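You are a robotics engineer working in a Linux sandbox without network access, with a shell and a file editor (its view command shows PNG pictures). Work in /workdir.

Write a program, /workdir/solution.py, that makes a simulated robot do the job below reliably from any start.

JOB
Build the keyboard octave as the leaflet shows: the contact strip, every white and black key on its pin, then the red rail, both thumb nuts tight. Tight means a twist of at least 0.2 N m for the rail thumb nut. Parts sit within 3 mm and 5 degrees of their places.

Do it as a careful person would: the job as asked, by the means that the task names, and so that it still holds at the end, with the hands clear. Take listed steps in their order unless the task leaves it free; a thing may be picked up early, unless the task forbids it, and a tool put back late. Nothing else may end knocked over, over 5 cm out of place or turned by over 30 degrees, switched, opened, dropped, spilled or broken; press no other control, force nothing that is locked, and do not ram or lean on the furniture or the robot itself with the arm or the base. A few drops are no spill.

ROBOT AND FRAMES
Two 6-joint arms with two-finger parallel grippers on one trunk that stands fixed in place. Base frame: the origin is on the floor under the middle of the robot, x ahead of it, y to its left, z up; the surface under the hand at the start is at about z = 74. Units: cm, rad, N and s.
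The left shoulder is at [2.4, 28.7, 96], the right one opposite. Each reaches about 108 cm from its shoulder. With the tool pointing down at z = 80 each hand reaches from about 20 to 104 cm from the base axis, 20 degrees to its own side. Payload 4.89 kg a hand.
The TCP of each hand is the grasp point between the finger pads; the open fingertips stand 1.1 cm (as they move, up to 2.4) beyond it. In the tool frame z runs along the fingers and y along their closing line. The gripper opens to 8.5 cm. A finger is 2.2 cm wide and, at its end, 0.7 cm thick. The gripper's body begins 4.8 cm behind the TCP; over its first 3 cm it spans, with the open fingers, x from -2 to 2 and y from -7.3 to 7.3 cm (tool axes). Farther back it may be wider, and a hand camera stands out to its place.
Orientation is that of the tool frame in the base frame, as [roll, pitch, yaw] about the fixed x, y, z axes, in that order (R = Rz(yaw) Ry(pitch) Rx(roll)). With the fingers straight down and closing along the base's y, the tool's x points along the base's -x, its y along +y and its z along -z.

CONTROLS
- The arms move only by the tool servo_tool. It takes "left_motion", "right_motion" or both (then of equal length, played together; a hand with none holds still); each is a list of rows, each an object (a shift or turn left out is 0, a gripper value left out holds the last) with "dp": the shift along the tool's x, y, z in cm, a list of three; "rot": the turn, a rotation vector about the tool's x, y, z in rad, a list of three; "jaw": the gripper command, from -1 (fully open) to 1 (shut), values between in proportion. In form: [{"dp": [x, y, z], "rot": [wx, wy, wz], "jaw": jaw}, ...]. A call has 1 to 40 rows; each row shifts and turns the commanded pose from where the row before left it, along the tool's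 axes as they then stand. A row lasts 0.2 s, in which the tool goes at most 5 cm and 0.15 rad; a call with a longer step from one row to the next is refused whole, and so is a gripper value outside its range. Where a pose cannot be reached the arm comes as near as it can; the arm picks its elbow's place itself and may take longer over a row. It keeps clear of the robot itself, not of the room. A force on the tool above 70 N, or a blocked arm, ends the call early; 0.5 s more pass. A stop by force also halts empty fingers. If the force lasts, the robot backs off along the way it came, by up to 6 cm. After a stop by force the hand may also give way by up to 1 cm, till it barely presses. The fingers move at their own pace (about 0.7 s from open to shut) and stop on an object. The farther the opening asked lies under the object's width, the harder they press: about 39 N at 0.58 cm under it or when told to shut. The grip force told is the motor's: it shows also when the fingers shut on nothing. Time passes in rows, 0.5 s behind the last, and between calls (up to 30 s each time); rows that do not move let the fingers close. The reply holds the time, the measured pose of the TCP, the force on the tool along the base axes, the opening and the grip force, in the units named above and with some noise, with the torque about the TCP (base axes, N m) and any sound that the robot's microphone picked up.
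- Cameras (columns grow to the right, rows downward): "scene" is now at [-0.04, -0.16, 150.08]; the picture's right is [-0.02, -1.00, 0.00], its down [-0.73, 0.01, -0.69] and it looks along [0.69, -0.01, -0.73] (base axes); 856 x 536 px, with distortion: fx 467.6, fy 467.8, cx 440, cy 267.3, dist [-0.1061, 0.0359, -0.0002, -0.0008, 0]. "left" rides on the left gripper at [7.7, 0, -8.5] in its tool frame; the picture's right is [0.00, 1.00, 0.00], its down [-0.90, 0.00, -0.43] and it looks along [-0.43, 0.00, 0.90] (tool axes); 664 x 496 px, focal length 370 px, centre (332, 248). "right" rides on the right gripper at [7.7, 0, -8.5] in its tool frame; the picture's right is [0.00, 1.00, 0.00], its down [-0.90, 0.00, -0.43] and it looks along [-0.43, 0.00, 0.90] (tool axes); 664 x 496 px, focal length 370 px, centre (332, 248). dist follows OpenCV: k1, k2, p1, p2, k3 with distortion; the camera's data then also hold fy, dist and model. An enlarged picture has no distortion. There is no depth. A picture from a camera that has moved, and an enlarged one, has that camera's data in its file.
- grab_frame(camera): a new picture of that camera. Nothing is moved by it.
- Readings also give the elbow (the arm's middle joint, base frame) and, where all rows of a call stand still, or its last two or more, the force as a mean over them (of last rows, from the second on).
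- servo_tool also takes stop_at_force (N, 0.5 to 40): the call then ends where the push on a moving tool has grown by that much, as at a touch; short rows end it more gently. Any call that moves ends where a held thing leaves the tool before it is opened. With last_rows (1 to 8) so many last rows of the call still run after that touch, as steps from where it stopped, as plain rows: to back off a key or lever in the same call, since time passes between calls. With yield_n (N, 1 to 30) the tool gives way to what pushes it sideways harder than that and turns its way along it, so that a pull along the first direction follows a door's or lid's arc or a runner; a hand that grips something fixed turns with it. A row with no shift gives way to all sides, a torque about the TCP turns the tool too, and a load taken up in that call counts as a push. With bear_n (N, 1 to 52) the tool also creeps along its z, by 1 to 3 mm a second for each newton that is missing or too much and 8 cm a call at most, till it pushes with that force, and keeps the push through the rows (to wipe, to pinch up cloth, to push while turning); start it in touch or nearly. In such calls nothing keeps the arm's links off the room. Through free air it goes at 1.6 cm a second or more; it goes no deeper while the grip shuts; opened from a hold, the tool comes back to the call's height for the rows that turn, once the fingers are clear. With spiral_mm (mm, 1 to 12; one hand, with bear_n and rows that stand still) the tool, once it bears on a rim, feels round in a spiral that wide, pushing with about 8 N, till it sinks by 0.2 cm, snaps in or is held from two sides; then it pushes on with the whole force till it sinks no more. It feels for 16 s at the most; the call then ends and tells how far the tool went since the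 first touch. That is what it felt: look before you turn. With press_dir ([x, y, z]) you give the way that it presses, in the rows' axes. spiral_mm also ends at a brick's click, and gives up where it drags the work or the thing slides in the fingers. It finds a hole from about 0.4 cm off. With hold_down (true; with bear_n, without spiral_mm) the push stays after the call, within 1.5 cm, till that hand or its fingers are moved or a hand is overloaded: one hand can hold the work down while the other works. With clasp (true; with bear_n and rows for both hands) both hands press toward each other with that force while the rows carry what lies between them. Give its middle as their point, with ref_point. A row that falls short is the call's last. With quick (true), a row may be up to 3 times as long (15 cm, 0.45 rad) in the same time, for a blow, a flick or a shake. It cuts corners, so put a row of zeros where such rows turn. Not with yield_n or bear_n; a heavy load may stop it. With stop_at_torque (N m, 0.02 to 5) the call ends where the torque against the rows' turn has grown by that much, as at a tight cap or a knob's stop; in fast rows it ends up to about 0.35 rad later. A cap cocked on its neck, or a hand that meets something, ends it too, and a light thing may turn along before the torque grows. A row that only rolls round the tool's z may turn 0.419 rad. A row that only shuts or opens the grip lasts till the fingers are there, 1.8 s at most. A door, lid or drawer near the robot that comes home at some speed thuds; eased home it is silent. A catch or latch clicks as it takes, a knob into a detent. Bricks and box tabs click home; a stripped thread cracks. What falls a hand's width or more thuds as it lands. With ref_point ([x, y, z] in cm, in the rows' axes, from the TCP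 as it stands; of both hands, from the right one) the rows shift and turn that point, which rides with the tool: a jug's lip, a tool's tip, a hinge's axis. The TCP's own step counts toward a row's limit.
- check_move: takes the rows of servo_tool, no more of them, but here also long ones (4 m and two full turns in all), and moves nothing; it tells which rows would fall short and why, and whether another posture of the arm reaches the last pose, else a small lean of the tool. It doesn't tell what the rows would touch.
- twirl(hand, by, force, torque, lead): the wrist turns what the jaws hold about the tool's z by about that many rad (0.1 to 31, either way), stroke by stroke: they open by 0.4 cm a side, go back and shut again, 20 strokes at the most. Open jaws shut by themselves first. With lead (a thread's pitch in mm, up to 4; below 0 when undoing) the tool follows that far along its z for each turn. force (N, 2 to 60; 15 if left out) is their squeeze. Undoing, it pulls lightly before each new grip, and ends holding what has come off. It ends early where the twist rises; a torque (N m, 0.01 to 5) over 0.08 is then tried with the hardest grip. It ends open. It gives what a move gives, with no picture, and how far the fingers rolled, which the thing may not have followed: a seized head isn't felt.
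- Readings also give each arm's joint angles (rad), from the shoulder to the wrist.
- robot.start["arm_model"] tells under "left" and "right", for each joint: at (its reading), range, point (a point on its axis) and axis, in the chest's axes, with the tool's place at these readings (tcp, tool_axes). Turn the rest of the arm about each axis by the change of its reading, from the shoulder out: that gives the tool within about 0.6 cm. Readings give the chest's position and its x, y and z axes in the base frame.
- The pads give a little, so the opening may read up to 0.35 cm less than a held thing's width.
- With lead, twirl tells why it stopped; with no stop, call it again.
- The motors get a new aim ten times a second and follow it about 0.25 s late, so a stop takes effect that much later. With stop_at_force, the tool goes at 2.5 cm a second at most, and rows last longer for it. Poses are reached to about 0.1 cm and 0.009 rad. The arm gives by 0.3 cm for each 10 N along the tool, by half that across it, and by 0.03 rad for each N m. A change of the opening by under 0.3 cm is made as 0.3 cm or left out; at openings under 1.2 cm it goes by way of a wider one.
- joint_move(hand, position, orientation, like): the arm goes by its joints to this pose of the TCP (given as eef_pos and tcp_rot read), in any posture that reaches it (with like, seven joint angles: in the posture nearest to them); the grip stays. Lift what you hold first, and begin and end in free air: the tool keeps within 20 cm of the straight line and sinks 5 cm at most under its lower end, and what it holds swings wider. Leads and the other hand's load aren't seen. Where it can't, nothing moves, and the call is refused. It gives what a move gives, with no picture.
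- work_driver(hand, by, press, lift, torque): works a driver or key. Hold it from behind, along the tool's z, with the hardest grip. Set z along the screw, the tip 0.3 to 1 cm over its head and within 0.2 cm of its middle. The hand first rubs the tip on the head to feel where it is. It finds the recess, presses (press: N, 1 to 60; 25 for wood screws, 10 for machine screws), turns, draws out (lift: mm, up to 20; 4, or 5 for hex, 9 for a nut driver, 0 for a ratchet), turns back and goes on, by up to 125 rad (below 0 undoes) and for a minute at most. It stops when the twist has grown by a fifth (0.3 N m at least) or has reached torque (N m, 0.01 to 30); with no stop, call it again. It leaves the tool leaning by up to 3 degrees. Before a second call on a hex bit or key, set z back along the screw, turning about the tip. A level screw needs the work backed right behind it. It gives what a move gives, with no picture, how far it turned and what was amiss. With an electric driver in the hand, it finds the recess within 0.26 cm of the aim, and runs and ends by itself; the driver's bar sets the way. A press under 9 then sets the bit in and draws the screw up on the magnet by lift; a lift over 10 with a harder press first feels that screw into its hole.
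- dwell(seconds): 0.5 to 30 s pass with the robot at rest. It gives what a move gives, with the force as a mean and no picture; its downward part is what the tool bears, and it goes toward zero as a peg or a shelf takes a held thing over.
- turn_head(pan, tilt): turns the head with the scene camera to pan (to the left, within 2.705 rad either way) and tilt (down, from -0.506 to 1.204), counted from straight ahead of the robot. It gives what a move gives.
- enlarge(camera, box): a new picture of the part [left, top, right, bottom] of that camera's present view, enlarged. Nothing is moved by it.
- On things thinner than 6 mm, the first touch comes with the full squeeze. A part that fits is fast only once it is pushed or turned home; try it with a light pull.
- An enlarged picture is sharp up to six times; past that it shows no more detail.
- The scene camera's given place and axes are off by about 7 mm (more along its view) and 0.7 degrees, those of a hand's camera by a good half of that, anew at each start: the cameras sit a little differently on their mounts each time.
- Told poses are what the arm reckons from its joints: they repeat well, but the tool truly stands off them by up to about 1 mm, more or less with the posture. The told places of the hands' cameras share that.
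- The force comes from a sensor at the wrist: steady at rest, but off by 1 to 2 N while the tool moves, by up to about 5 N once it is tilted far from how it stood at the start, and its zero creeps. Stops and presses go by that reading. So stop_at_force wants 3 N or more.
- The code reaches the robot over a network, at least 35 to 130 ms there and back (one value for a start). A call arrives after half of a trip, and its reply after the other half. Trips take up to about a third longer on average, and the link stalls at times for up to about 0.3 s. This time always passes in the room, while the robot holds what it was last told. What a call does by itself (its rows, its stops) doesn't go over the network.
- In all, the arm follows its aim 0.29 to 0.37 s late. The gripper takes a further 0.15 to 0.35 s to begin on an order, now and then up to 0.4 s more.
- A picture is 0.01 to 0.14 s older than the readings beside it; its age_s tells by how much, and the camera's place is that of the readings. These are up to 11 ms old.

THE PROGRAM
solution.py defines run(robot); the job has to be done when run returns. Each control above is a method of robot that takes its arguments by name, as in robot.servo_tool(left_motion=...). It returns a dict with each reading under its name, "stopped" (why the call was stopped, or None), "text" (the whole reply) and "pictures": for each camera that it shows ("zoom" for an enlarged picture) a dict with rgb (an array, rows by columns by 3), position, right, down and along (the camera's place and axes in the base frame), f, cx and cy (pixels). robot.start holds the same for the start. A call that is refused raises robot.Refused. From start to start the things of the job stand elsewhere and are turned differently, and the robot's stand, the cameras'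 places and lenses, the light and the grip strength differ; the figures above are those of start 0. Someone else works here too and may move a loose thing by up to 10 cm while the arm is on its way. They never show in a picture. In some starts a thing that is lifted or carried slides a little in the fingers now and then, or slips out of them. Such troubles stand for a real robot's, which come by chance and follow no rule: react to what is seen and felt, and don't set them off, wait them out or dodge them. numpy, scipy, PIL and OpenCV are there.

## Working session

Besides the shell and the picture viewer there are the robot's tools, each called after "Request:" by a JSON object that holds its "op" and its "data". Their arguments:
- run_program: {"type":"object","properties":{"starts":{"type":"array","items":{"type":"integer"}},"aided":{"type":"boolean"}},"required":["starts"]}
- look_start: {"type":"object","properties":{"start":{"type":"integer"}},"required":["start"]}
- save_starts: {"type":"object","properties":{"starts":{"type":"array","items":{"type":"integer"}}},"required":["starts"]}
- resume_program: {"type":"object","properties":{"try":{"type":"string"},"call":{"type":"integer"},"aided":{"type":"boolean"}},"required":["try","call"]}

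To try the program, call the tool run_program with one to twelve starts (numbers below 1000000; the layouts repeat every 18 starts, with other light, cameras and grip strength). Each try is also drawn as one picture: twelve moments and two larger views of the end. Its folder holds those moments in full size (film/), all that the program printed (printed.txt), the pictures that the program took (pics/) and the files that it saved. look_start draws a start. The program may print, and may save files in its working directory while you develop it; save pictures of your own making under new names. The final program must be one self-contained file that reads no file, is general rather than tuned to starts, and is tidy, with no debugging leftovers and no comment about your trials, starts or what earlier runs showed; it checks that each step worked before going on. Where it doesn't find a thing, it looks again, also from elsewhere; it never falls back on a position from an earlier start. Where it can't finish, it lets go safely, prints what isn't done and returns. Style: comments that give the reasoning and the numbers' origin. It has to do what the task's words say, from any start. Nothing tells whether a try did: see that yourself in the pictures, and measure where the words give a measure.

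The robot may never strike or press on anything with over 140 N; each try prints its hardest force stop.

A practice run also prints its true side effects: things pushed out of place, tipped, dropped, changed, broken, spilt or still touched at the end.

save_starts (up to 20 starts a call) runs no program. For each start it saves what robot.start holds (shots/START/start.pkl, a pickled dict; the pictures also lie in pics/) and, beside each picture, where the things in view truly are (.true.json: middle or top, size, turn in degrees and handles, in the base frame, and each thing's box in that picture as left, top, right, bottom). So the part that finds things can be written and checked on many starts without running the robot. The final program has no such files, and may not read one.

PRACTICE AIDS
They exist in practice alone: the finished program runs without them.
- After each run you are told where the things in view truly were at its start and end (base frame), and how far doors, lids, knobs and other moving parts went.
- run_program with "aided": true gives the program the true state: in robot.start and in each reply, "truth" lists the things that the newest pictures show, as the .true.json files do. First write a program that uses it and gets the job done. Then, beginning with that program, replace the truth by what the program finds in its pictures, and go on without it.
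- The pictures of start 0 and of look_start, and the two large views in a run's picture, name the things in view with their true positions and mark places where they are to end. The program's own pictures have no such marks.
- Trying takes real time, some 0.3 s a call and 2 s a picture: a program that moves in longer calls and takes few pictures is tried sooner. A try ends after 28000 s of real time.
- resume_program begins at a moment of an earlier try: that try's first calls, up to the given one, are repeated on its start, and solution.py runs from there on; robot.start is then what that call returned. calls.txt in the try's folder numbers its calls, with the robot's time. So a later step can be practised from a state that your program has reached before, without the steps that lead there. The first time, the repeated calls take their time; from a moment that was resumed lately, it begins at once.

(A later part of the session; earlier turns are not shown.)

```bash
cd /workdir && cat src/45_find.py src/50_bench.py
```

```text
@dataclass(eq=False)
class Family:
    """Parts of one colour and size. hue turns red, green and blue into a number
    that ramp spans from the surroundings' value to the parts' own; each probe is
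    an (x, y) on a part followed by one beside it. Parts are gripped at one of the
    stations along them (the best first), with the fingertips depth below their top.
    symmetry is how many turns about the vertical leave a part the same."""
    name: str
    shapes: tuple
    hue: Callable
    ramp: tuple
    probes: list
    stations: tuple = (0,)
    depth: float = 0.75
    symmetry: int = 1

    def likeness(self, colours):
        return np.clip((self.hue(*np.moveaxis(colours, -1, 0)) - self.ramp[0]) / np.diff(self.ramp)[0], 0, 1)


def bar_probes(stations, beside, end):
    return ([(x, 0, x, side * beside) for x in stations for side in (-1, 1)]
            + [(side * (end - 0.8), 0, side * (end + 1.8), 0) for side in (-1, 1, -1, 1)])


# Counted from the mat, log colours are about: white (1.05, 0.75, 0.5), wood (0.8, 0.4, 0.05),
# black (-0.7, -1, -1.2), green (-0.4, 0, -0.6), red (0.7, -0.7, -1) and brass (0.6, 0, -0.9).
WHITES = Family("white key", (RIGHT_NOTCHED, TWICE_NOTCHED, LEFT_NOTCHED),
                lambda r, g, b: np.minimum(b - 1.5 * np.maximum(r - b - 0.55, 0), r - 0.3), (0.05, 0.3),
                bar_probes(range(-6, 7, 2), 2.6, 7.5), stations=(1, -0.6, 2.6, 4.2, -5))
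BLACKS = Family("black key", (BLACK_KEY,), lambda r, g, b: -np.maximum(r - 0.2, b + 0.3), (0.1, 0.5),
                bar_probes(range(-4, 5, 2), 2.6, 5.05), stations=(0, -1.6, 1, -3.2, 4),
                depth=1.65)     # below its taper, on which it would roll by up to 5 degrees
STRIPS = Family("contact strip", (STRIP,), lambda r, g, b: g - 0.6 * r - 0.4 * b, (0.05, 0.2),
                [(side * 8.8, y, side * x, 4 * y) for side in (-1, 1) for x in (8.8, 11) for y in (-0.5, 0.5)],
                stations=(0, 2, -2), depth=0.55, symmetry=2)
RAILS = Family("rail", (RAIL,), lambda r, g, b: r - g, (0.45, 0.7), bar_probes(range(-8, 9, 4), 2.3, 11),
               stations=(0, 1.2, -1.2, 3, -3, 5, -5, 7, -7), symmetry=2)
NUTS = Family("thumb nut", (NUT,), lambda r, g, b: np.minimum(g - b, r - g + 0.3), (0.45, 0.7),
              [(0.7 * x, 0.7 * y, 2.4 * x, 2.4 * y) for x, y, _ in circle(0, 0, 0, 1, 8)], depth=1.1, symmetry=8)
# The chassis' plate mirrors the room, bright or dark; it shows as a rectangle that is not blue.
PLATES = Family("chassis", (CHASSIS,), lambda r, g, b: np.maximum(abs(g - r), abs(b - g)), (0.08, 0.18),
                [(7 * side, y, 9.5 * side, y) for side in (-1, 1) for y in (-7, -2.5, 2.5, 7)]
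                + [(x, 10.5 * side, x, 12.5 * side) for side in (-1, 1) for x in (-6, -3, 0, 3)])


@dataclass(eq=False)
class Part(Body):
    family: Family

    @property
    def axis(self):
        """A pose in the part's middle that has its heading and pitch, but no roll."""
        return rigid(self.middle, (0, 0, heading(self.pose))) @ rot_y(-np.arcsin(self.pose[2, 0]))

    @property
    def roll(self):
        return np.arctan2(self.pose[2, 1], self.pose[2, 2])

    @property
    def quarter(self):
        """Which of its long faces is up: 0 for the top, else in quarter turns from there."""
        return round(self.roll / (np.pi / 2))


CELL = 0.25     # of the maps that pictures are turned into


def map_points(area, height, cell=CELL):
    """Points of a level grid over area = (x from, x to, y from, y to)."""
    x, y = np.meshgrid(np.arange(*area[:2], cell), np.arange(*area[2:], cell))
    return np.dstack([x, y, np.full(x.shape, height)])


def proposals(view, family, area, height):
    """Level poses at which the family's probes answer well, as (answer, pose), the best first."""
    points, coarse = map_points(area, height), map_points(area, height, 4 * CELL)
    size = points.shape[1::-1]
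    seen = view.sees(coarse.reshape(-1, 3)).reshape(coarse.shape[:2])
    seen = cv2.resize(seen.astype(np.float32), size) > 0.5
    hue = cv2.GaussianBlur(family.likeness(view.colours(view.project(points))), (0, 0), 0.8)
    margin = int(14 / CELL)
    hue = np.pad(np.where(seen, hue, 0.3), margin, constant_values=0.3)    # hidden: no verdict
    probes = np.reshape(family.probes, (-1, 2, 2))
    best, best_yaw = np.zeros(seen.shape, np.float32), np.zeros(seen.shape)
    for yaw in [0] if family is NUTS else np.radians(np.arange(0, 180, 4)):
        cells = np.rint(probes @ rot_z(yaw)[:2, :2].T / CELL).astype(int) + margin
        answer = 0
        for pair in cells:
            on, beside = (hue[j:j + size[1], i:i + size[0]] for i, j in pair)
            answer = answer + on - beside
        answer = cv2.blur(answer / len(cells), (3, 3)) * seen
        best_yaw[answer > best] = yaw
        best = np.maximum(best, answer)
    found = []
    while best.max() > 0.3 and len(found) < 20:
        # A sure answer is a plateau; take its middle.
        _, patches = cv2.connectedComponents((best > best.max() - 0.02).astype(np.uint8))
        patch = patches == patches.flat[best.argmax()]
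        cell = np.argwhere(patch)[norm(points[patch] - points[patch].mean(0), axis=1).argmin()]
        pose = rigid(points[tuple(cell)], (0, 0, best_yaw[tuple(cell)]))
        found.append((best.max(), pose))
        local = abs(carry(inv(pose), points))
        best[patch | ((local[..., 0] < family.shapes[0].radius + 1) & (local[..., 1] < 1.8))] = 0
    return found


def evidence(views, body, others=()):
    """How well the pictures bear a body out: a sum over its edges for comparing
    guesses, and the share of its rim that lies on an edge."""
    total, backed, rim = 0.0, 0.0, 0.0
    for line in outlines(views, [body], others):
        offset, weight = line.offsets(1.5)
        plain = np.minimum(line.contrast[:, 2:-2].max(1) / STRONG, 1) * (weight > 0) * np.exp(-(offset / 1.5) ** 2)
        # Rims and holes have to show; a crease between two faces may be too faint.
        total += line.length @ np.where(line.is_rim | line.is_mark, plain - 0.3, 0.5 * plain - 0.05)
        backed += (line.length * line.is_rim) @ (plain > 0.25)
        rim += line.length @ line.is_rim
    return total, backed / max(rim, 30)


def pocket_evidence(view, key, others):
    """A white key's head is hollow underneath, which tells its bottom from its top:
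    the pocket is 0.1 to 0.2 darker than the tail, the top of the head is not."""
    pocket, tail = (carry(key.pose, box(x, (-0.3, 0.3), [0])) for x in ((-6, -5, -4), (-2, -1, 0)))
    facing = unit(view.pose[:3, 3] - pocket[0]) @ -key.pose[:3, 2]
    if facing < 0.15 or not view.sees(np.r_[pocket, tail], others).all():
        return 0.0
    darker = np.diff(view.colours(view.project(np.array([pocket, tail]))).mean((1, 2)))[0]
    return 100 * np.clip(darker / 0.05 - 1, -1, 1)


def meeting_point(eyes, points):
    """The point nearest to the lines of sight from the eyes through the points."""
    across = [np.eye(3) - np.outer(ray, ray) for ray in unit(np.subtract(points, eyes))]
    return np.linalg.solve(sum(across), sum(a @ eye for a, eye in zip(across, eyes)))


def triangulate(views, part, others, span, likeness):
    """Match the part to each view by itself, then put it where the lines of sight meet."""
    ends = []
    for view in views:
        seen = Body(part.shape, part.pose)
        snap([view], seen, level_motions(seen.pose, *span), others, likeness)
        fit([view], {seen: looseness(seen.pose, 1, 0.3, 0.1, 0.02)}, others, reaches=(3, 2, 2))
        ends.append(carry(seen.pose, part.shape.middle + [(-3, 0, 0), (3, 0, 0)]))
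    back, front = (meeting_point([view.pose[:3, 3] for view in views], points) for points in zip(*ends))
    pose = rigid(turn=np.cross(part.pose[:3, 0], unit(front - back)) * (part.family is not NUTS)) @ part.pose
    part.pose = rigid((back + front) / 2 - carry(pose, part.shape.middle)) @ pose


def rest_on(floor, views, part, others, span, likeness):
    """Slide the part along the line of sight until it lies at that height, and match it to both views at once."""
    sight = sum(unit(view.pose[:3, 3] - part.middle) for view in views)
    part.pose = rigid(sight / sight[2] * (floor - part.lowest)) @ part.pose
    snap(views, part, level_motions(part.pose, *span), others, likeness)


def core(part):
    """Points well inside a part."""
    return carry(part.pose, 0.6 * part.shape.hull + 0.4 * part.shape.middle)


def colour_share(views, part):
    """How much of a part shows its family's colour. Grey domes cover most of the strip, so it is let off."""
    shares = [part.family.likeness(view.colours(view.project(core(part))[None])) for view in views]
    return 1.0 if part.family is STRIPS else np.mean(shares)


def merit(views, part, others):
    """The evidence for a part, less what is unlikely about its place, roll and colour."""
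    if sum((other.shape.gap(carry(inv(other.pose), core(part))) < -0.1).mean() for other in others) > 0.2:
        return -np.inf      # it has settled on edges of things that are known already
    # Any three long edges look much alike, and a key seldom rests on an edge.
    weight = (1 - 0.2 * np.sin(2 * part.roll) ** 2) * (1 + colour_share(views, part)) / 2
    pocket = sum(pocket_evidence(view, part, others) for view in views if part.family is WHITES)
    return evidence(views, part, others)[0] * weight + pocket


def attitudes(family, count):
    """Ways to lie along an axis, as (yaw, roll). A nut lies on either face, or stands on its rim."""
    if family is NUTS:
        return [(0, 0), (0, np.pi)] + [(yaw, np.pi / 2) for yaw in np.arange(12) * np.pi / 6]
    if family.symmetry > 1:
        return [(0, 0)]
    return [(yaw, roll) for yaw in (0, np.pi) for roll in np.arange(count) * 2 * np.pi / count]


def identify(views, family, shapes, axis, others, floors):
    """The kind and pose that best explain two views near a rough axis, or None. A wide search in quarter
    turns comes first, then narrower ones in twelfths, each about the best so far, until one fits well."""
    merits = {}
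    for count, span, likeness, starts in ((4, (2, 1.5, 0.25), family.likeness, [None, *floors]),
                                          (12, (0.9, 0.8, 0.06), None, [None]),
                                          (12, (1.2, 1.2, 0.2), family.likeness, [None]),
                                          (12, (0.6, 0.6, 0.1), None, [None])):
        for shape, (yaw, roll), floor in itertools.product(shapes, attitudes(family, count), starts):
            part = Part(shape, axis @ rot_z(yaw) @ rot_x(roll) @ rigid(-shape.middle), family)
            if floor is None:
                triangulate(views, part, others, span, likeness)
            else:
                rest_on(floor, views, part, others, span, likeness)
            fit(views, {part: [1, 1, 1, 0.15, 0.1, 0.1]}, others)
            merits[part] = merit(views, part, others)
        best = max(merits, key=merits.get)
        axis, backed = best.axis, evidence(views, best, others)[1]
        if count > 4 and backed > 0.85:
            break
    return best if merits[best] > 0 and backed > 0.65 and colour_share(views, best) > 0.5 else None


def blueness(colours):
    """1 where the hue is the mat's, in light or shadow."""
    return (abs(np.diff(colours)) < 0.13).all(-1).astype(np.uint8)


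def find_mat(view, area, height):
    """The middle of the blue mat, which parts may cut into several patches."""
    blue = blueness(view.colours(view.project(map_points(area, height))))
    patches = cv2.findContours(cv2.erode(blue, np.ones((5, 5))), cv2.RETR_EXTERNAL, cv2.CHAIN_APPROX_NONE)[0]
    patches = [patch for patch in patches if cv2.contourArea(patch) * CELL ** 2 > 150]
    if not patches:
        raise Trouble("the mat is not in view")
    return np.array(cv2.minAreaRect(np.vstack(patches))[0]) * CELL + area[::2]


def find_chassis(view, shape, area, height, rise=0.01):
    """The chassis, at that height give or take the rise; a rectangle alone leaves open which way round."""
    guesses = [Body(shape, pose @ rot_z(yaw))
               for _, pose in proposals(view, PLATES, area, height)[:3] for yaw in (0, np.pi)]
    for guess in guesses:
        snap([view], guess, level_motions(guess.pose, 2, 2, 0.1))
        fit([view], {guess: looseness(guess.pose, 1, rise, 0.1, 0.001)}, reaches=(5, 4, 3, 2, 2))
    best = max(guesses, key=lambda guess: evidence([view], guess)[0], default=None)
    if best is None or evidence([view], best)[1] < 0.55:
        raise Trouble("the chassis is not in view")
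    return best


def calibrate(views, chassis):
    """Find a hand camera's mount and the chassis together, from several views."""
    mount, corners = views[0].mount, CHASSIS.solids[0]
    mount.pose, apparent = np.eye(4), []
    for view in views:
        # The errors of two views add up to as much as 2.5 cm, also in distance.
        guesses = [Body(CHASSIS, raised(chassis.pose, height)) for height in (-1, 0, 1)]
        for guess in guesses:
            snap([view], guess, level_motions(guess.pose, 2.5, 2.5, 0.04))
            snap([view], guess, level_motions(guess.pose, 0.6, 0.6, 0.02))
            fit([view], {guess: [1, 1, 1, 0.02, 0.02, 0.05]}, reaches=(6, 4, 3, 2, 2))
        best = max(guesses, key=lambda guess: evidence([view], guess)[0])
        apparent.append(carry(inv(view.pose) @ best.pose, corners))
    slack = {chassis: np.array([1, 1, 0.02, 0.0003, 0.0003, 0.05]), mount: np.array([0.4] * 3 + [0.007] * 3)}

    def misses(change):
        seen = [carry(inv(view.told @ shifted(mount.pose, change[6:])) @ shifted(chassis.pose, change[:6]), corners)
                for view in views]
        return np.r_[np.ravel(np.subtract(seen, apparent)) / 0.15, change / np.concatenate(list(slack.values()))]

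    for body, change in zip(slack, np.split(least_squares(misses, np.zeros(12), loss="soft_l1").x, 2)):
        body.pose = shifted(body.pose, change)
    fit(views, slack, reaches=(4, 3, 2, 2, 2, 2))
    if min(evidence([view], chassis)[1] for view in views) < 0.77:
        raise Trouble("a hand camera's views of the chassis do not agree")


def calibrate_head(wide, enlarged, chassis, seen):
    """Find the head camera's mount on the chassis, whose middle it showed at another point."""
    wide.mount.pose = rigid(turn=np.cross(*unit(carry(inv(wide.told), [seen, chassis.middle]))))
    for view in (wide, enlarged):
        fit([view], {view.mount: (0.7, 0.7, 1.5, 0.012, 0.012, 0.012), Body(chassis.shape, chassis.pose): [1e-4] * 6})
    if evidence([enlarged], chassis)[1] < 0.7:
        raise Trouble("the head's view of the chassis does not agree with the hands'")


def apparent(view, work, others):
    """Where one view shows the chassis, its own errors and all; None if not near its place."""
    seen = Body(work.shape, work.pose)
    snap([view], seen, level_motions(seen.pose, 0.6, 0.6, 0.02), others)
    fit([view], {seen: (0.3, 0.3, 0.3, 0.003, 0.003, 0.01)}, others, (4, 3, 2, 2, 1.5))
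    return seen.pose if evidence([view], seen, others)[1] > 0.6 else None


def find_in_fingers(views, part, tool, grip, others):
    """The pose of a held part. The pads keep it square, but it may slide or tip between them."""
    slip = difference(tool, part.pose @ grip.pose) * (1, 0, 1, 0, 1, 0)
    kept, slid = (Body(part.shape, shifted(tool, slip) @ inv(grip.pose)) for _ in range(2))
    x, y, z = grip.pose[:3, :3].T       # the tool's axes in the part's
    wide = box(np.linspace(-1.5, 1.5, 21), np.linspace(-1.2, 1.2, 17), np.linspace(-0.3, 0.3, 25))
    near = box(np.linspace(-0.3, 0.3, 7), np.linspace(-0.2, 0.2, 9), [0])
    snap(views, slid, np.c_[wide[:, :2] @ [x, z], wide[:, 2:] * y], others)
    # One view tells little of a small part's depth, so the grip's own counts for much there.
    slack = np.r_[np.where(abs(z) > 0.7, 0.03, 0.3), np.where(abs(y) > 0.7, 0.02, 0.005)]
    for guess in (kept, slid):
        snap(views, guess, np.c_[near @ [x, y, z], 0 * near], others)
        fit(views, {guess: slack}, others, (4, 3, 2, 2, 1.5))
    best = slid if evidence(views, slid, others)[0] > 1.05 * evidence(views, kept, others)[0] + 10 else kept
    if evidence(views, best, others)[1] < 0.5:
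        raise Trouble(f"the {part.family.name} in the hand does not look right")
    return best.pose
# ----------------------------------------------------------------------------
# The bench: what lies where, and where each part belongs.
# ----------------------------------------------------------------------------

TABLE_Z = 74.0                  # as stated for the surface under the hands
BOARD_THICKNESS = 1.05
# These four are in the frame of the mat, which covers all but a rim of a wooden board.
MAT = Shape([box((-16.6, 16.6), (-38.6, 38.6), (-0.05, 0))], spacing=1.0)
BOARD = Shape([box((-17, 17), (-39, 39), (-BOARD_THICKNESS, 0))], spacing=0.5)
TABLE = Shape([box((-60, 60), (-90, 90), (-20, -BOARD_THICKNESS))], spacing=200)
BACKDROP = Shape([box((27.5, 60), (-60, 25), (-BOARD_THICKNESS, 28))], spacing=200)     # kept free for the leaflet


@dataclass(eq=False)
class Seat:
    """A part's place in the chassis' frame. entry is how far above it the part
    meets the tips of its pins, drop how much of that it may slide down by itself.
    proud is how far above its seated shape a finger then meets it (the strip has domes)."""
    name: str
    family: Family
    shape: Shape
    pose: np.ndarray
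    entry: float
    drop: float
    proud: float = 0.0


def key_seat(name, family, shape, pin, hole):
    return Seat(name, family, shape, rigid((PIN_X - hole, pin * PIN_PITCH, 1.0)), 1.8, 1.1)


# The leaflet's order. As on any keyboard C and F are notched on the right, E and B on the left.
SEATS = ([Seat("contact strip", STRIPS, STRIP, rigid((1.7, 0, 0), (0, 0, np.pi / 2)), 1.55, 0.7, 0.55)]
         + [key_seat("white key " + note, WHITES, WHITES.shapes[kind], 6 - 2 * i, 6.5)
            for i, (note, kind) in enumerate(zip("CDEFGAB", (0, 1, 2, 0, 1, 1, 2)))]
         + [key_seat(f"black key {note} sharp", BLACKS, BLACK_KEY, pin, 4.05)
            for note, pin in zip("CDFGA", (5, 3, -1, -3, -5))]
         + [Seat("rail", RAILS, RAIL, rigid((PIN_X, 0, 2.85), (0, 0, np.pi / 2)), 2.25, 1.0)]
         # A nut slides onto its stud until 0.6 above the rail, where the thread begins.
         + [Seat(side + " thumb nut", NUTS, NUT, rigid((PIN_X, sign * STUD_Y, 3.75)), 1.35, 0.65, 0.6)
            for side, sign in (("left", 1), ("right", -1))])
STEPS = (STRIPS, WHITES, BLACKS, RAILS, NUTS)


@lru_cache(maxsize=2)
def built_shape(seats):
    """The chassis together with the parts in these seats."""
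    return Shape(CHASSIS.solids + [carry(seat.pose, solid) for seat in seats for solid in seat.shape.solids],
                 [(carry(seat.pose, ring), side) for seat in seats for ring, side in seat.shape.marks], spacing=0.4)


class Bench:
    def __init__(self, chassis, mat):
        self.chassis, self.mat = chassis, mat
        self.loose = []                     # parts that lie about
        self.filled, self.tight = [], []    # seats that hold their part, and those whose nut is tight

    def in_seat(self, seat):
        return Body(seat.shape, self.chassis.pose @ seat.pose)

    def open_seats(self, family):
        return [seat for seat in SEATS if seat.family is family and seat not in self.filled]

    def missing(self, family):
        return len(self.open_seats(family)) - sum(part.family is family for part in self.loose)

    def assembly(self):
        return [self.chassis, *map(self.in_seat, self.filled)]

    def work(self):
        return Body(built_shape(tuple(self.filled)), self.chassis.pose)

    def things(self, without=None):
        return [Body(BOARD, self.mat.pose), *self.assembly(), *(part for part in self.loose if part is not without)]

    def obstacles(self, without=None):
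        return [Body(TABLE, self.mat.pose), Body(BACKDROP, self.mat.pose), *self.things(without)]

    def known(self, family):
        """What a newly seen part of the family cannot be."""
        return self.loose + [self.in_seat(seat) for seat in self.filled if seat.family is family]

    def is_over_chassis(self, point):
        return (abs(carry(inv(self.chassis.pose), point)[:2]) < CHASSIS.corners.max(0)[:2]).all()

    def floors(self, point):
        """The heights at which a part is likely to lie there: on the table or the mat, or on the bars or the keys."""
        if self.is_over_chassis(point):
            return self.chassis.pose[2, 3] + np.array([1.0, 2.8])
        return self.mat.pose[2, 3] + np.array([-BOARD_THICKNESS, 0])

    def area(self):
        """Where parts may lie: the board, and the table within 14 cm of it up to the leaflet."""
        x, y = self.mat.pose[:2, 3]
        return x - 31, x + 27, y - 53, y + 53

    def explains(self, view, point, bodies):
        """Whether the line of sight through a point passes close by one of the bodies."""
        ray = view.pose[:3, 3] - point
        points = point + np.outer(np.arange(-2, 2.1, 0.25), ray / ray[2])
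        return any(body.shape.gap(carry(inv(body.pose), points)).min() < 0.4 for body in bodies)

    def add(self, part):
        """Put a part on the map, or into the seat that it is found to sit in."""
        for seat in self.open_seats(part.family):
            offsets = carry(part.pose, part.shape.corners)[:, None] - carry(self.in_seat(seat).pose, seat.shape.corners)
            if seat.shape is part.shape and norm(offsets, axis=2).min(1).max() < 0.3:
                self.filled.append(seat)
                return
        if not self.is_over_chassis(part.middle):
            self.lay(part)
        self.loose.append(part)

    def lay(self, part):
        """The surface under a part tells its height and tilt more exactly than two views do."""
        axis, square = part.axis, part.quarter * np.pi / 2
        pitch = np.arcsin(axis[2, 0])
        doubtful = 0.15 if part.family.symmetry == 1 else 0.3       # a flat part hardly shows its roll
        part.pose = (axis @ rot_y(pitch if abs(pitch) * part.shape.radius < 0.22 else 0)
                     @ rot_x(square if abs(part.roll - square) < doubtful else part.roll) @ rigid(-part.shape.middle))
        points = carry(inv(self.mat.pose) @ part.pose, part.shape.hull)
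        on_board = (abs(points[:, :2]) < BOARD.corners.max(0)[:2] - 0.2).all(1)
        sunk = (-BOARD_THICKNESS * ~on_board - points[:, 2]).max()
        if part.family in (STRIPS, RAILS) and sunk < -0.6:
            sunk += BOARD_THICKNESS         # these two are laid out on sticks as thick as the board
        if abs(sunk) < 0.5:
            part.pose = raised(part.pose, sunk)
```

```bash
cd /workdir && cat src/55_grips.py
```

```text
# ----------------------------------------------------------------------------
# Grips. All that a shape allows are listed once, the plainest first; a plan is
# the first of them that is in reach and clear of everything, at both ends.
# ----------------------------------------------------------------------------

APPROACH = 5.0      # the hand comes in straight from this far, after a last look


@dataclass(eq=False)
class Grip:
    pose: np.ndarray    # of the tool in the part's frame, with the fingers shut on it
    width: float
    quarter: int        # which face of the part the hand comes from
    cost: float


@lru_cache(maxsize=None)
def grips(family, shape, quarter):
    """Ways to hold a shape from above while the given face is up. Leaning about the
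    closing line keeps the pads flat on the part, and gains reach: 6 cm at 15 degrees."""
    lying = rot_x(quarter * np.pi / 2) @ rigid(-shape.middle)
    points = carry(lying, Shape(shape.solids, spacing=0.1).points)
    aims = [(rigid((station, 0, 0)) @ rot_z(spin), 0, 0.3 * rank) for rank, station in enumerate(family.stations)
            for spin in np.arange(0, 6.2, np.pi if quarter % 2 else 2 * np.pi / max(family.symmetry, 2))]
    if family is BLACKS and quarter % 2:
        # Close behind the board no finger fits beside such a key, but its raised part (7.55 long) fits the
        # jaws lengthwise: a little askew, so that one pad passes its tail and the other its sloping front.
        aims += [(rigid((-1.2, -quarter * out, 0)) @ rot_z(spin - quarter * askew),
                  7.55 + 0.8 * askew, 5 + out - 15 * askew)
                 for out in np.arange(0.8, 2.8, 0.05) for spin in (np.pi / 2, -np.pi / 2) for askew in (0.12, 0.07)]
    found = []
    for (aim, narrowest, cost), lean, deeper in itertools.product(aims, np.arange(-6, 7) * 0.15,
                                                                  [0] if quarter else (0, 0.2, -0.15)):
        tool = aim @ rot_y(lean) @ DOWN
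        x, y, z = carry(inv(tool), points).T
        if (abs(x) < 0.9).any():
            tip = z[abs(x) < 1.1].min() + (family.depth + deeper) / np.cos(lean)
            if quarter:     # the pads' lower corners stay above what the key lies on
                tip = min(tip, (points[:, 2].max() - 0.15 - 1.1 * abs(np.sin(lean))) / np.cos(lean))
            # The width has to be the same if the pads land 0.2 farther either way.
            sure, maybe = (y[(abs(x) < half) & (z < tip - 0.1)] for half in (0.9, 1.3))
            if len(sure) and max(narrowest, np.ptp(maybe) - 0.25) < np.ptp(sure) < FULL_OPEN - 0.65:
                width = np.ptp(sure)
                pose = inv(lying) @ tool @ rigid((0, sure.min() + width / 2, tip - tip_reach(width)))
                found.append(Grip(pose, width, quarter, cost + 3 * abs(lean) + 6 * lean ** 2 + 4 * abs(deeper)))
    return sorted(found, key=lambda grip: grip.cost)


@dataclass(eq=False)
class Pick:
    """A grip on a lying part. With a slant the hand comes in a little askew,
    and the part, being light, rolls square to the pads as they shut."""
    arm: Arm
    part: Part
    grip: Grip
    slant: float
    play: float         # between each open pad and the part

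    @property
    def opening(self):
        return min(self.grip.width + 2 * self.play, FULL_OPEN)

    @property
    def pose(self):
        pads = rigid((0, 0, tip_reach(self.grip.width) - 0.3))
        return self.part.pose @ self.grip.pose @ pads @ rot_x(self.slant) @ inv(pads)

    def reachable(self):
        return self.arm.reaches(self.pose, backed_off(self.pose, APPROACH), raised(self.pose, 3), spare=0.3)

    def clear_of(self, obstacles):
        """The fingers need more room while they go down than where they only close."""
        hands = [hand_at(self.pose, self.opening), hand_at(self.pose, self.grip.width)]
        return clear(hands, obstacles, 0.08) and clear([hand_at(backed_off(self.pose, 0.3), self.opening)],
                                                       [self.part, *obstacles], 0.2)


def picks(arms, part, most_slant):
    """The picks that are in reach, the plainest first."""
    options = []
    for arm, grip in itertools.product(arms, grips(part.family, part.shape, part.quarter)):
        far = norm(part.middle - arm.shoulder) / 30
        options += [(grip.cost + far + 8 * abs(slant) + (play < 0.5), Pick(arm, part, grip, slant, play))
                    for slant in np.arange(-5, 6) * 0.12 if abs(slant) <= min(most_slant, 0.9 / grip.width)
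                    for play in (0.6, 0.35)]
    ranked = [pick for _, pick in sorted(options, key=lambda option: option[0])]
    # A nearly straight elbow is less exact, so those picks come last.
    return (pick for roomy in (True, False) for pick in ranked
            if pick.arm.reaches(pick.pose) == roomy and pick.reachable())


NUT_OPENING = 3.6   # lets the pads pass round a nut's corners
RELEASE = 0.25      # each pad opens this far in the seat, where the next key is close by


def release_height(bench, seat, tool, width, slack=0.0):
    """The lowest height above its seat at which the fingers can let go of a part, or None."""
    for height in np.arange(0, seat.drop + slack + 0.01, 0.1):
        hands = [hand_at(raised(tool, height), width + 2 * play) for play in (0, RELEASE)]
        if clear(hands, bench.obstacles(), 0.07):
            return height
    return None


def way_in(seat, side):
    """Poses, counted from its seat, that lead a part to the tips of its pins.
    The white keys have 0.08 of play each, which is all the room that a black key has in its slot. So it
    dips one edge in first, shoves that neighbour aside, levels out, and shoves the other one."""
    if seat.family is not BLACKS:
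        return [rigid((0, 0, seat.entry + 0.4))]
    steps = ((0.08, -0.25, 0.5, 0.25), (0.08, -0.25, -0.03, 0.25), (0.08, 0.11, -0.03, 0.25),
             (0.08, 0.11, -0.17, 0), (0, 0, -0.17, 0))
    return [rigid((ahead, side * aside, seat.entry + up), (-side * roll, 0, 0)) for ahead, aside, up, roll in steps]


def seating(bench, arm, grip, seat):
    """The way round (a pose in the chassis' frame) in which a part so held can go in, or None."""
    options = []
    for turn in np.arange(seat.family.symmetry) * 2 * np.pi / seat.family.symmetry:
        tool = bench.chassis.pose @ seat.pose @ rot_z(turn) @ grip.pose
        # From the robot's side the camera looks along a key to its hole, and sees the chassis beyond.
        # Nor is a white key pressed home at its head, which overhangs the bar.
        sees_hole = tool[0, 0] < 0.3 and grip.pose[0, 3] > -4 or seat.family is RAILS
        if sees_hole and arm.reaches(tool, raised(tool, seat.entry + 2.5)):
            options.append((tool[0, 0], turn, tool))
    for _, turn, tool in sorted(options, key=lambda option: option[0]):
        if release_height(bench, seat, tool, grip.width) is not None:
            return seat.pose @ rot_z(turn)
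    return None


def direct_plan(bench, arms, part):
    """A pick, a seat and the way round for a part that can go straight in, or None."""
    if part.quarter:
        return None
    seats = [seat for seat in bench.open_seats(part.family) if seat.shape is part.shape]
    seats.sort(key=lambda seat: norm(bench.in_seat(seat).middle - part.middle))
    obstacles, ways = bench.obstacles(part), lru_cache(maxsize=None)(seating)
    for pick in picks(arms, part, 0.12):
        seat = next((seat for seat in seats if ways(bench, pick.arm, pick.grip, seat) is not None), None)
        if seat and pick.clear_of(obstacles):
            return pick, seat, ways(bench, pick.arm, pick.grip, seat)
    return None


def free_spots(bench, overview, part, quarter):
    """Poses of a part on bare mat with room for the fingers, the handiest first:
    near the front, where both arms reach, and pointing the way it will go in."""
    lying = rot_x(quarter * np.pi / 2) @ rigid(-part.shape.middle)
    lying = raised(lying, -carry(lying, part.shape.corners)[:, 2].min())
    grid = box(np.arange(-12, 13, 2), np.arange(-34, 35, 2), np.arange(-3, 5) * np.pi / 4)
    cost = np.hypot(grid[:, 0] + 9, (grid[:, 1] + bench.mat.pose[1, 3]) / 2) / 6 + abs(grid[:, 2])
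    room = box(np.linspace(-1, 1, 21) * (part.shape.radius + 0.5), np.linspace(-2.6, 2.6, 9), [0])
    things = [thing for thing in bench.things(part) if thing.shape is not BOARD]
    for x, y, yaw in grid[cost.argsort()]:
        spot = bench.mat.pose @ rigid((x, y, 0), (0, 0, yaw))
        if (blueness(overview.colours(overview.project(carry(spot, room)[None]))).mean() > 0.93
                and clear([Body(part.shape, spot @ lying)], things, 2.0)):
            yield spot @ lying


def put_down_plan(bench, overview, arms, arm, part, grip):
    """Where a part so held can be laid, such that the next step with it will work; or None."""
    obstacles = bench.obstacles(part)
    for spot in itertools.islice(free_spots(bench, overview, part, grip.quarter), 300):
        tool = spot @ grip.pose
        if (arm.reaches(tool, backed_off(tool, APPROACH))
                and clear([hand_at(tool, grip.width), hand_at(tool, grip.width + 1)], obstacles, 0.03)
                and (grip.quarter or direct_plan(bench, arms, Part(part.shape, spot, part.family)))):
            return spot
    return None


def handover_plan(bench, overview, arms, part):
    """For a key on its side or back: a pick, the other hand's grip a quarter turn nearer
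    its top, and a pose low over the mat where both hands lean 45 degrees to their own side."""
    quarter, obstacles = part.quarter - np.sign(part.quarter), bench.obstacles(part)
    poses = [raised(spot, 4.5) @ rot_x((part.quarter - quarter) * np.pi / 4)
             for spot in itertools.islice(free_spots(bench, overview, part, quarter), 60)]

    @lru_cache(maxsize=None)
    def suiting(arm, grip):
        return {index for index, tool in enumerate(pose @ grip.pose for pose in poses)
                if tool[1, 2] * arm.side < -0.5 and arm.reaches(tool, backed_off(tool, APPROACH))
                and clear([hand_at(tool, 4)], obstacles, 1.2)}

    @lru_cache(maxsize=None)
    def apart(*both):
        return Body.gap(*(hand_at(grip.pose, grip.width + 1.2) for grip in both)) > 1.5

    seconds = [grip for grip in grips(part.family, part.shape, quarter) if grip.cost < 2]
    for pick in picks(arms, part, 0):
        taker = next(arm for arm in arms if arm is not pick.arm)
        if pick.grip.width < 3 and pick.clear_of(obstacles):
            for second in seconds:
                suited = suiting(pick.arm, pick.grip) & suiting(taker, second)
                if suited and apart(pick.grip, second):
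                    return pick, Pick(taker, part, second, 0, 0.6), poses[min(suited)]
    return None


def tipping_plan(bench, overview, arms, nut):
    """A nut on its rim or back is too small to hand over. A hand that takes it leaning one way and sets it down
    leaning the other tips it a quarter turn. Gives the pick and the grip as it will then be, or None."""
    quarters, lying, width = (nut.quarter, nut.quarter - np.sign(nut.quarter)), nut.pose, np.ptp(NUT.corners[:, 0])
    ups = np.array([rot_x(quarter * np.pi / 2)[2, :3] for quarter in quarters])     # before and after, in its own axes
    spins = [0] if nut.quarter % 2 else np.arange(8) * np.pi / 4
    for lean, spin, flip, arm in itertools.product(np.radians((45, 55, 35)), spins, (1, -1), arms):
        tool = rot_x(np.sign(nut.quarter) * lean - nut.quarter * np.pi / 2) @ rot_z(flip * np.pi / 2) @ DOWN
        # As deep as it goes with the pads' corners 0.15 above the ground both times.
        tip = ((NUT.corners @ ups.T).min(0) + 0.15 + 1.1 * abs(ups @ tool[:3, 0])) @ ups
        pose = backed_off(rigid(tip) @ tool, tip_reach(width))
        before, after = (Grip(pose, width, quarter, 0) for quarter in quarters)
        nut.pose = lying @ rot_z(spin)
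        pick = Pick(arm, nut, before, 0, 0.6)
        if (pick.reachable() and pick.clear_of(bench.obstacles(nut))
                and put_down_plan(bench, overview, arms, arm, nut, after) is not None):
            return pick, after
    return None


def stroke_plan(bench, arms, seat):
    """The arm, grip and range of headings that turn a nut fastest. A hand that
    has to lean to get there circles about the stud, in shorter and slower strokes."""
    nut, options = bench.in_seat(seat), []
    obstacles = [thing for thing in bench.things() if norm(thing.middle - nut.middle) > 0.1]
    for arm, grip in itertools.product(arms, grips(NUTS, NUT, 0)):
        lean, middle, half = grip.pose[0, 2], arm.radial(nut.middle), 0.0
        if grip.pose[1, 1] > 0.99 and lean > -0.01:
            while half < 2.6:
                tools = [nut.pose @ rot_z(middle + side * (half + 0.1)) @ grip.pose for side in (-1, 1)]
                if not (arm.reaches(*tools) and clear([hand_at(tool, NUT_OPENING) for tool in tools], obstacles, 0.1)):
                    break
                half += 0.1
            turn = 0.14 if lean > 0.01 else 0.3     # per row; only a pure roll may go faster
            seconds = 4 * half * 0.2 / turn + 4     # there and back, and the jaws' time
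            options.append((half / seconds / (1 + 0.2 * grip.cost), arm, grip, middle + half, middle - half, turn))
    speed, *plan = max(options, key=lambda option: option[0])
    if speed == 0:
        raise Trouble(f"the {seat.name} is out of reach")
    return plan
```

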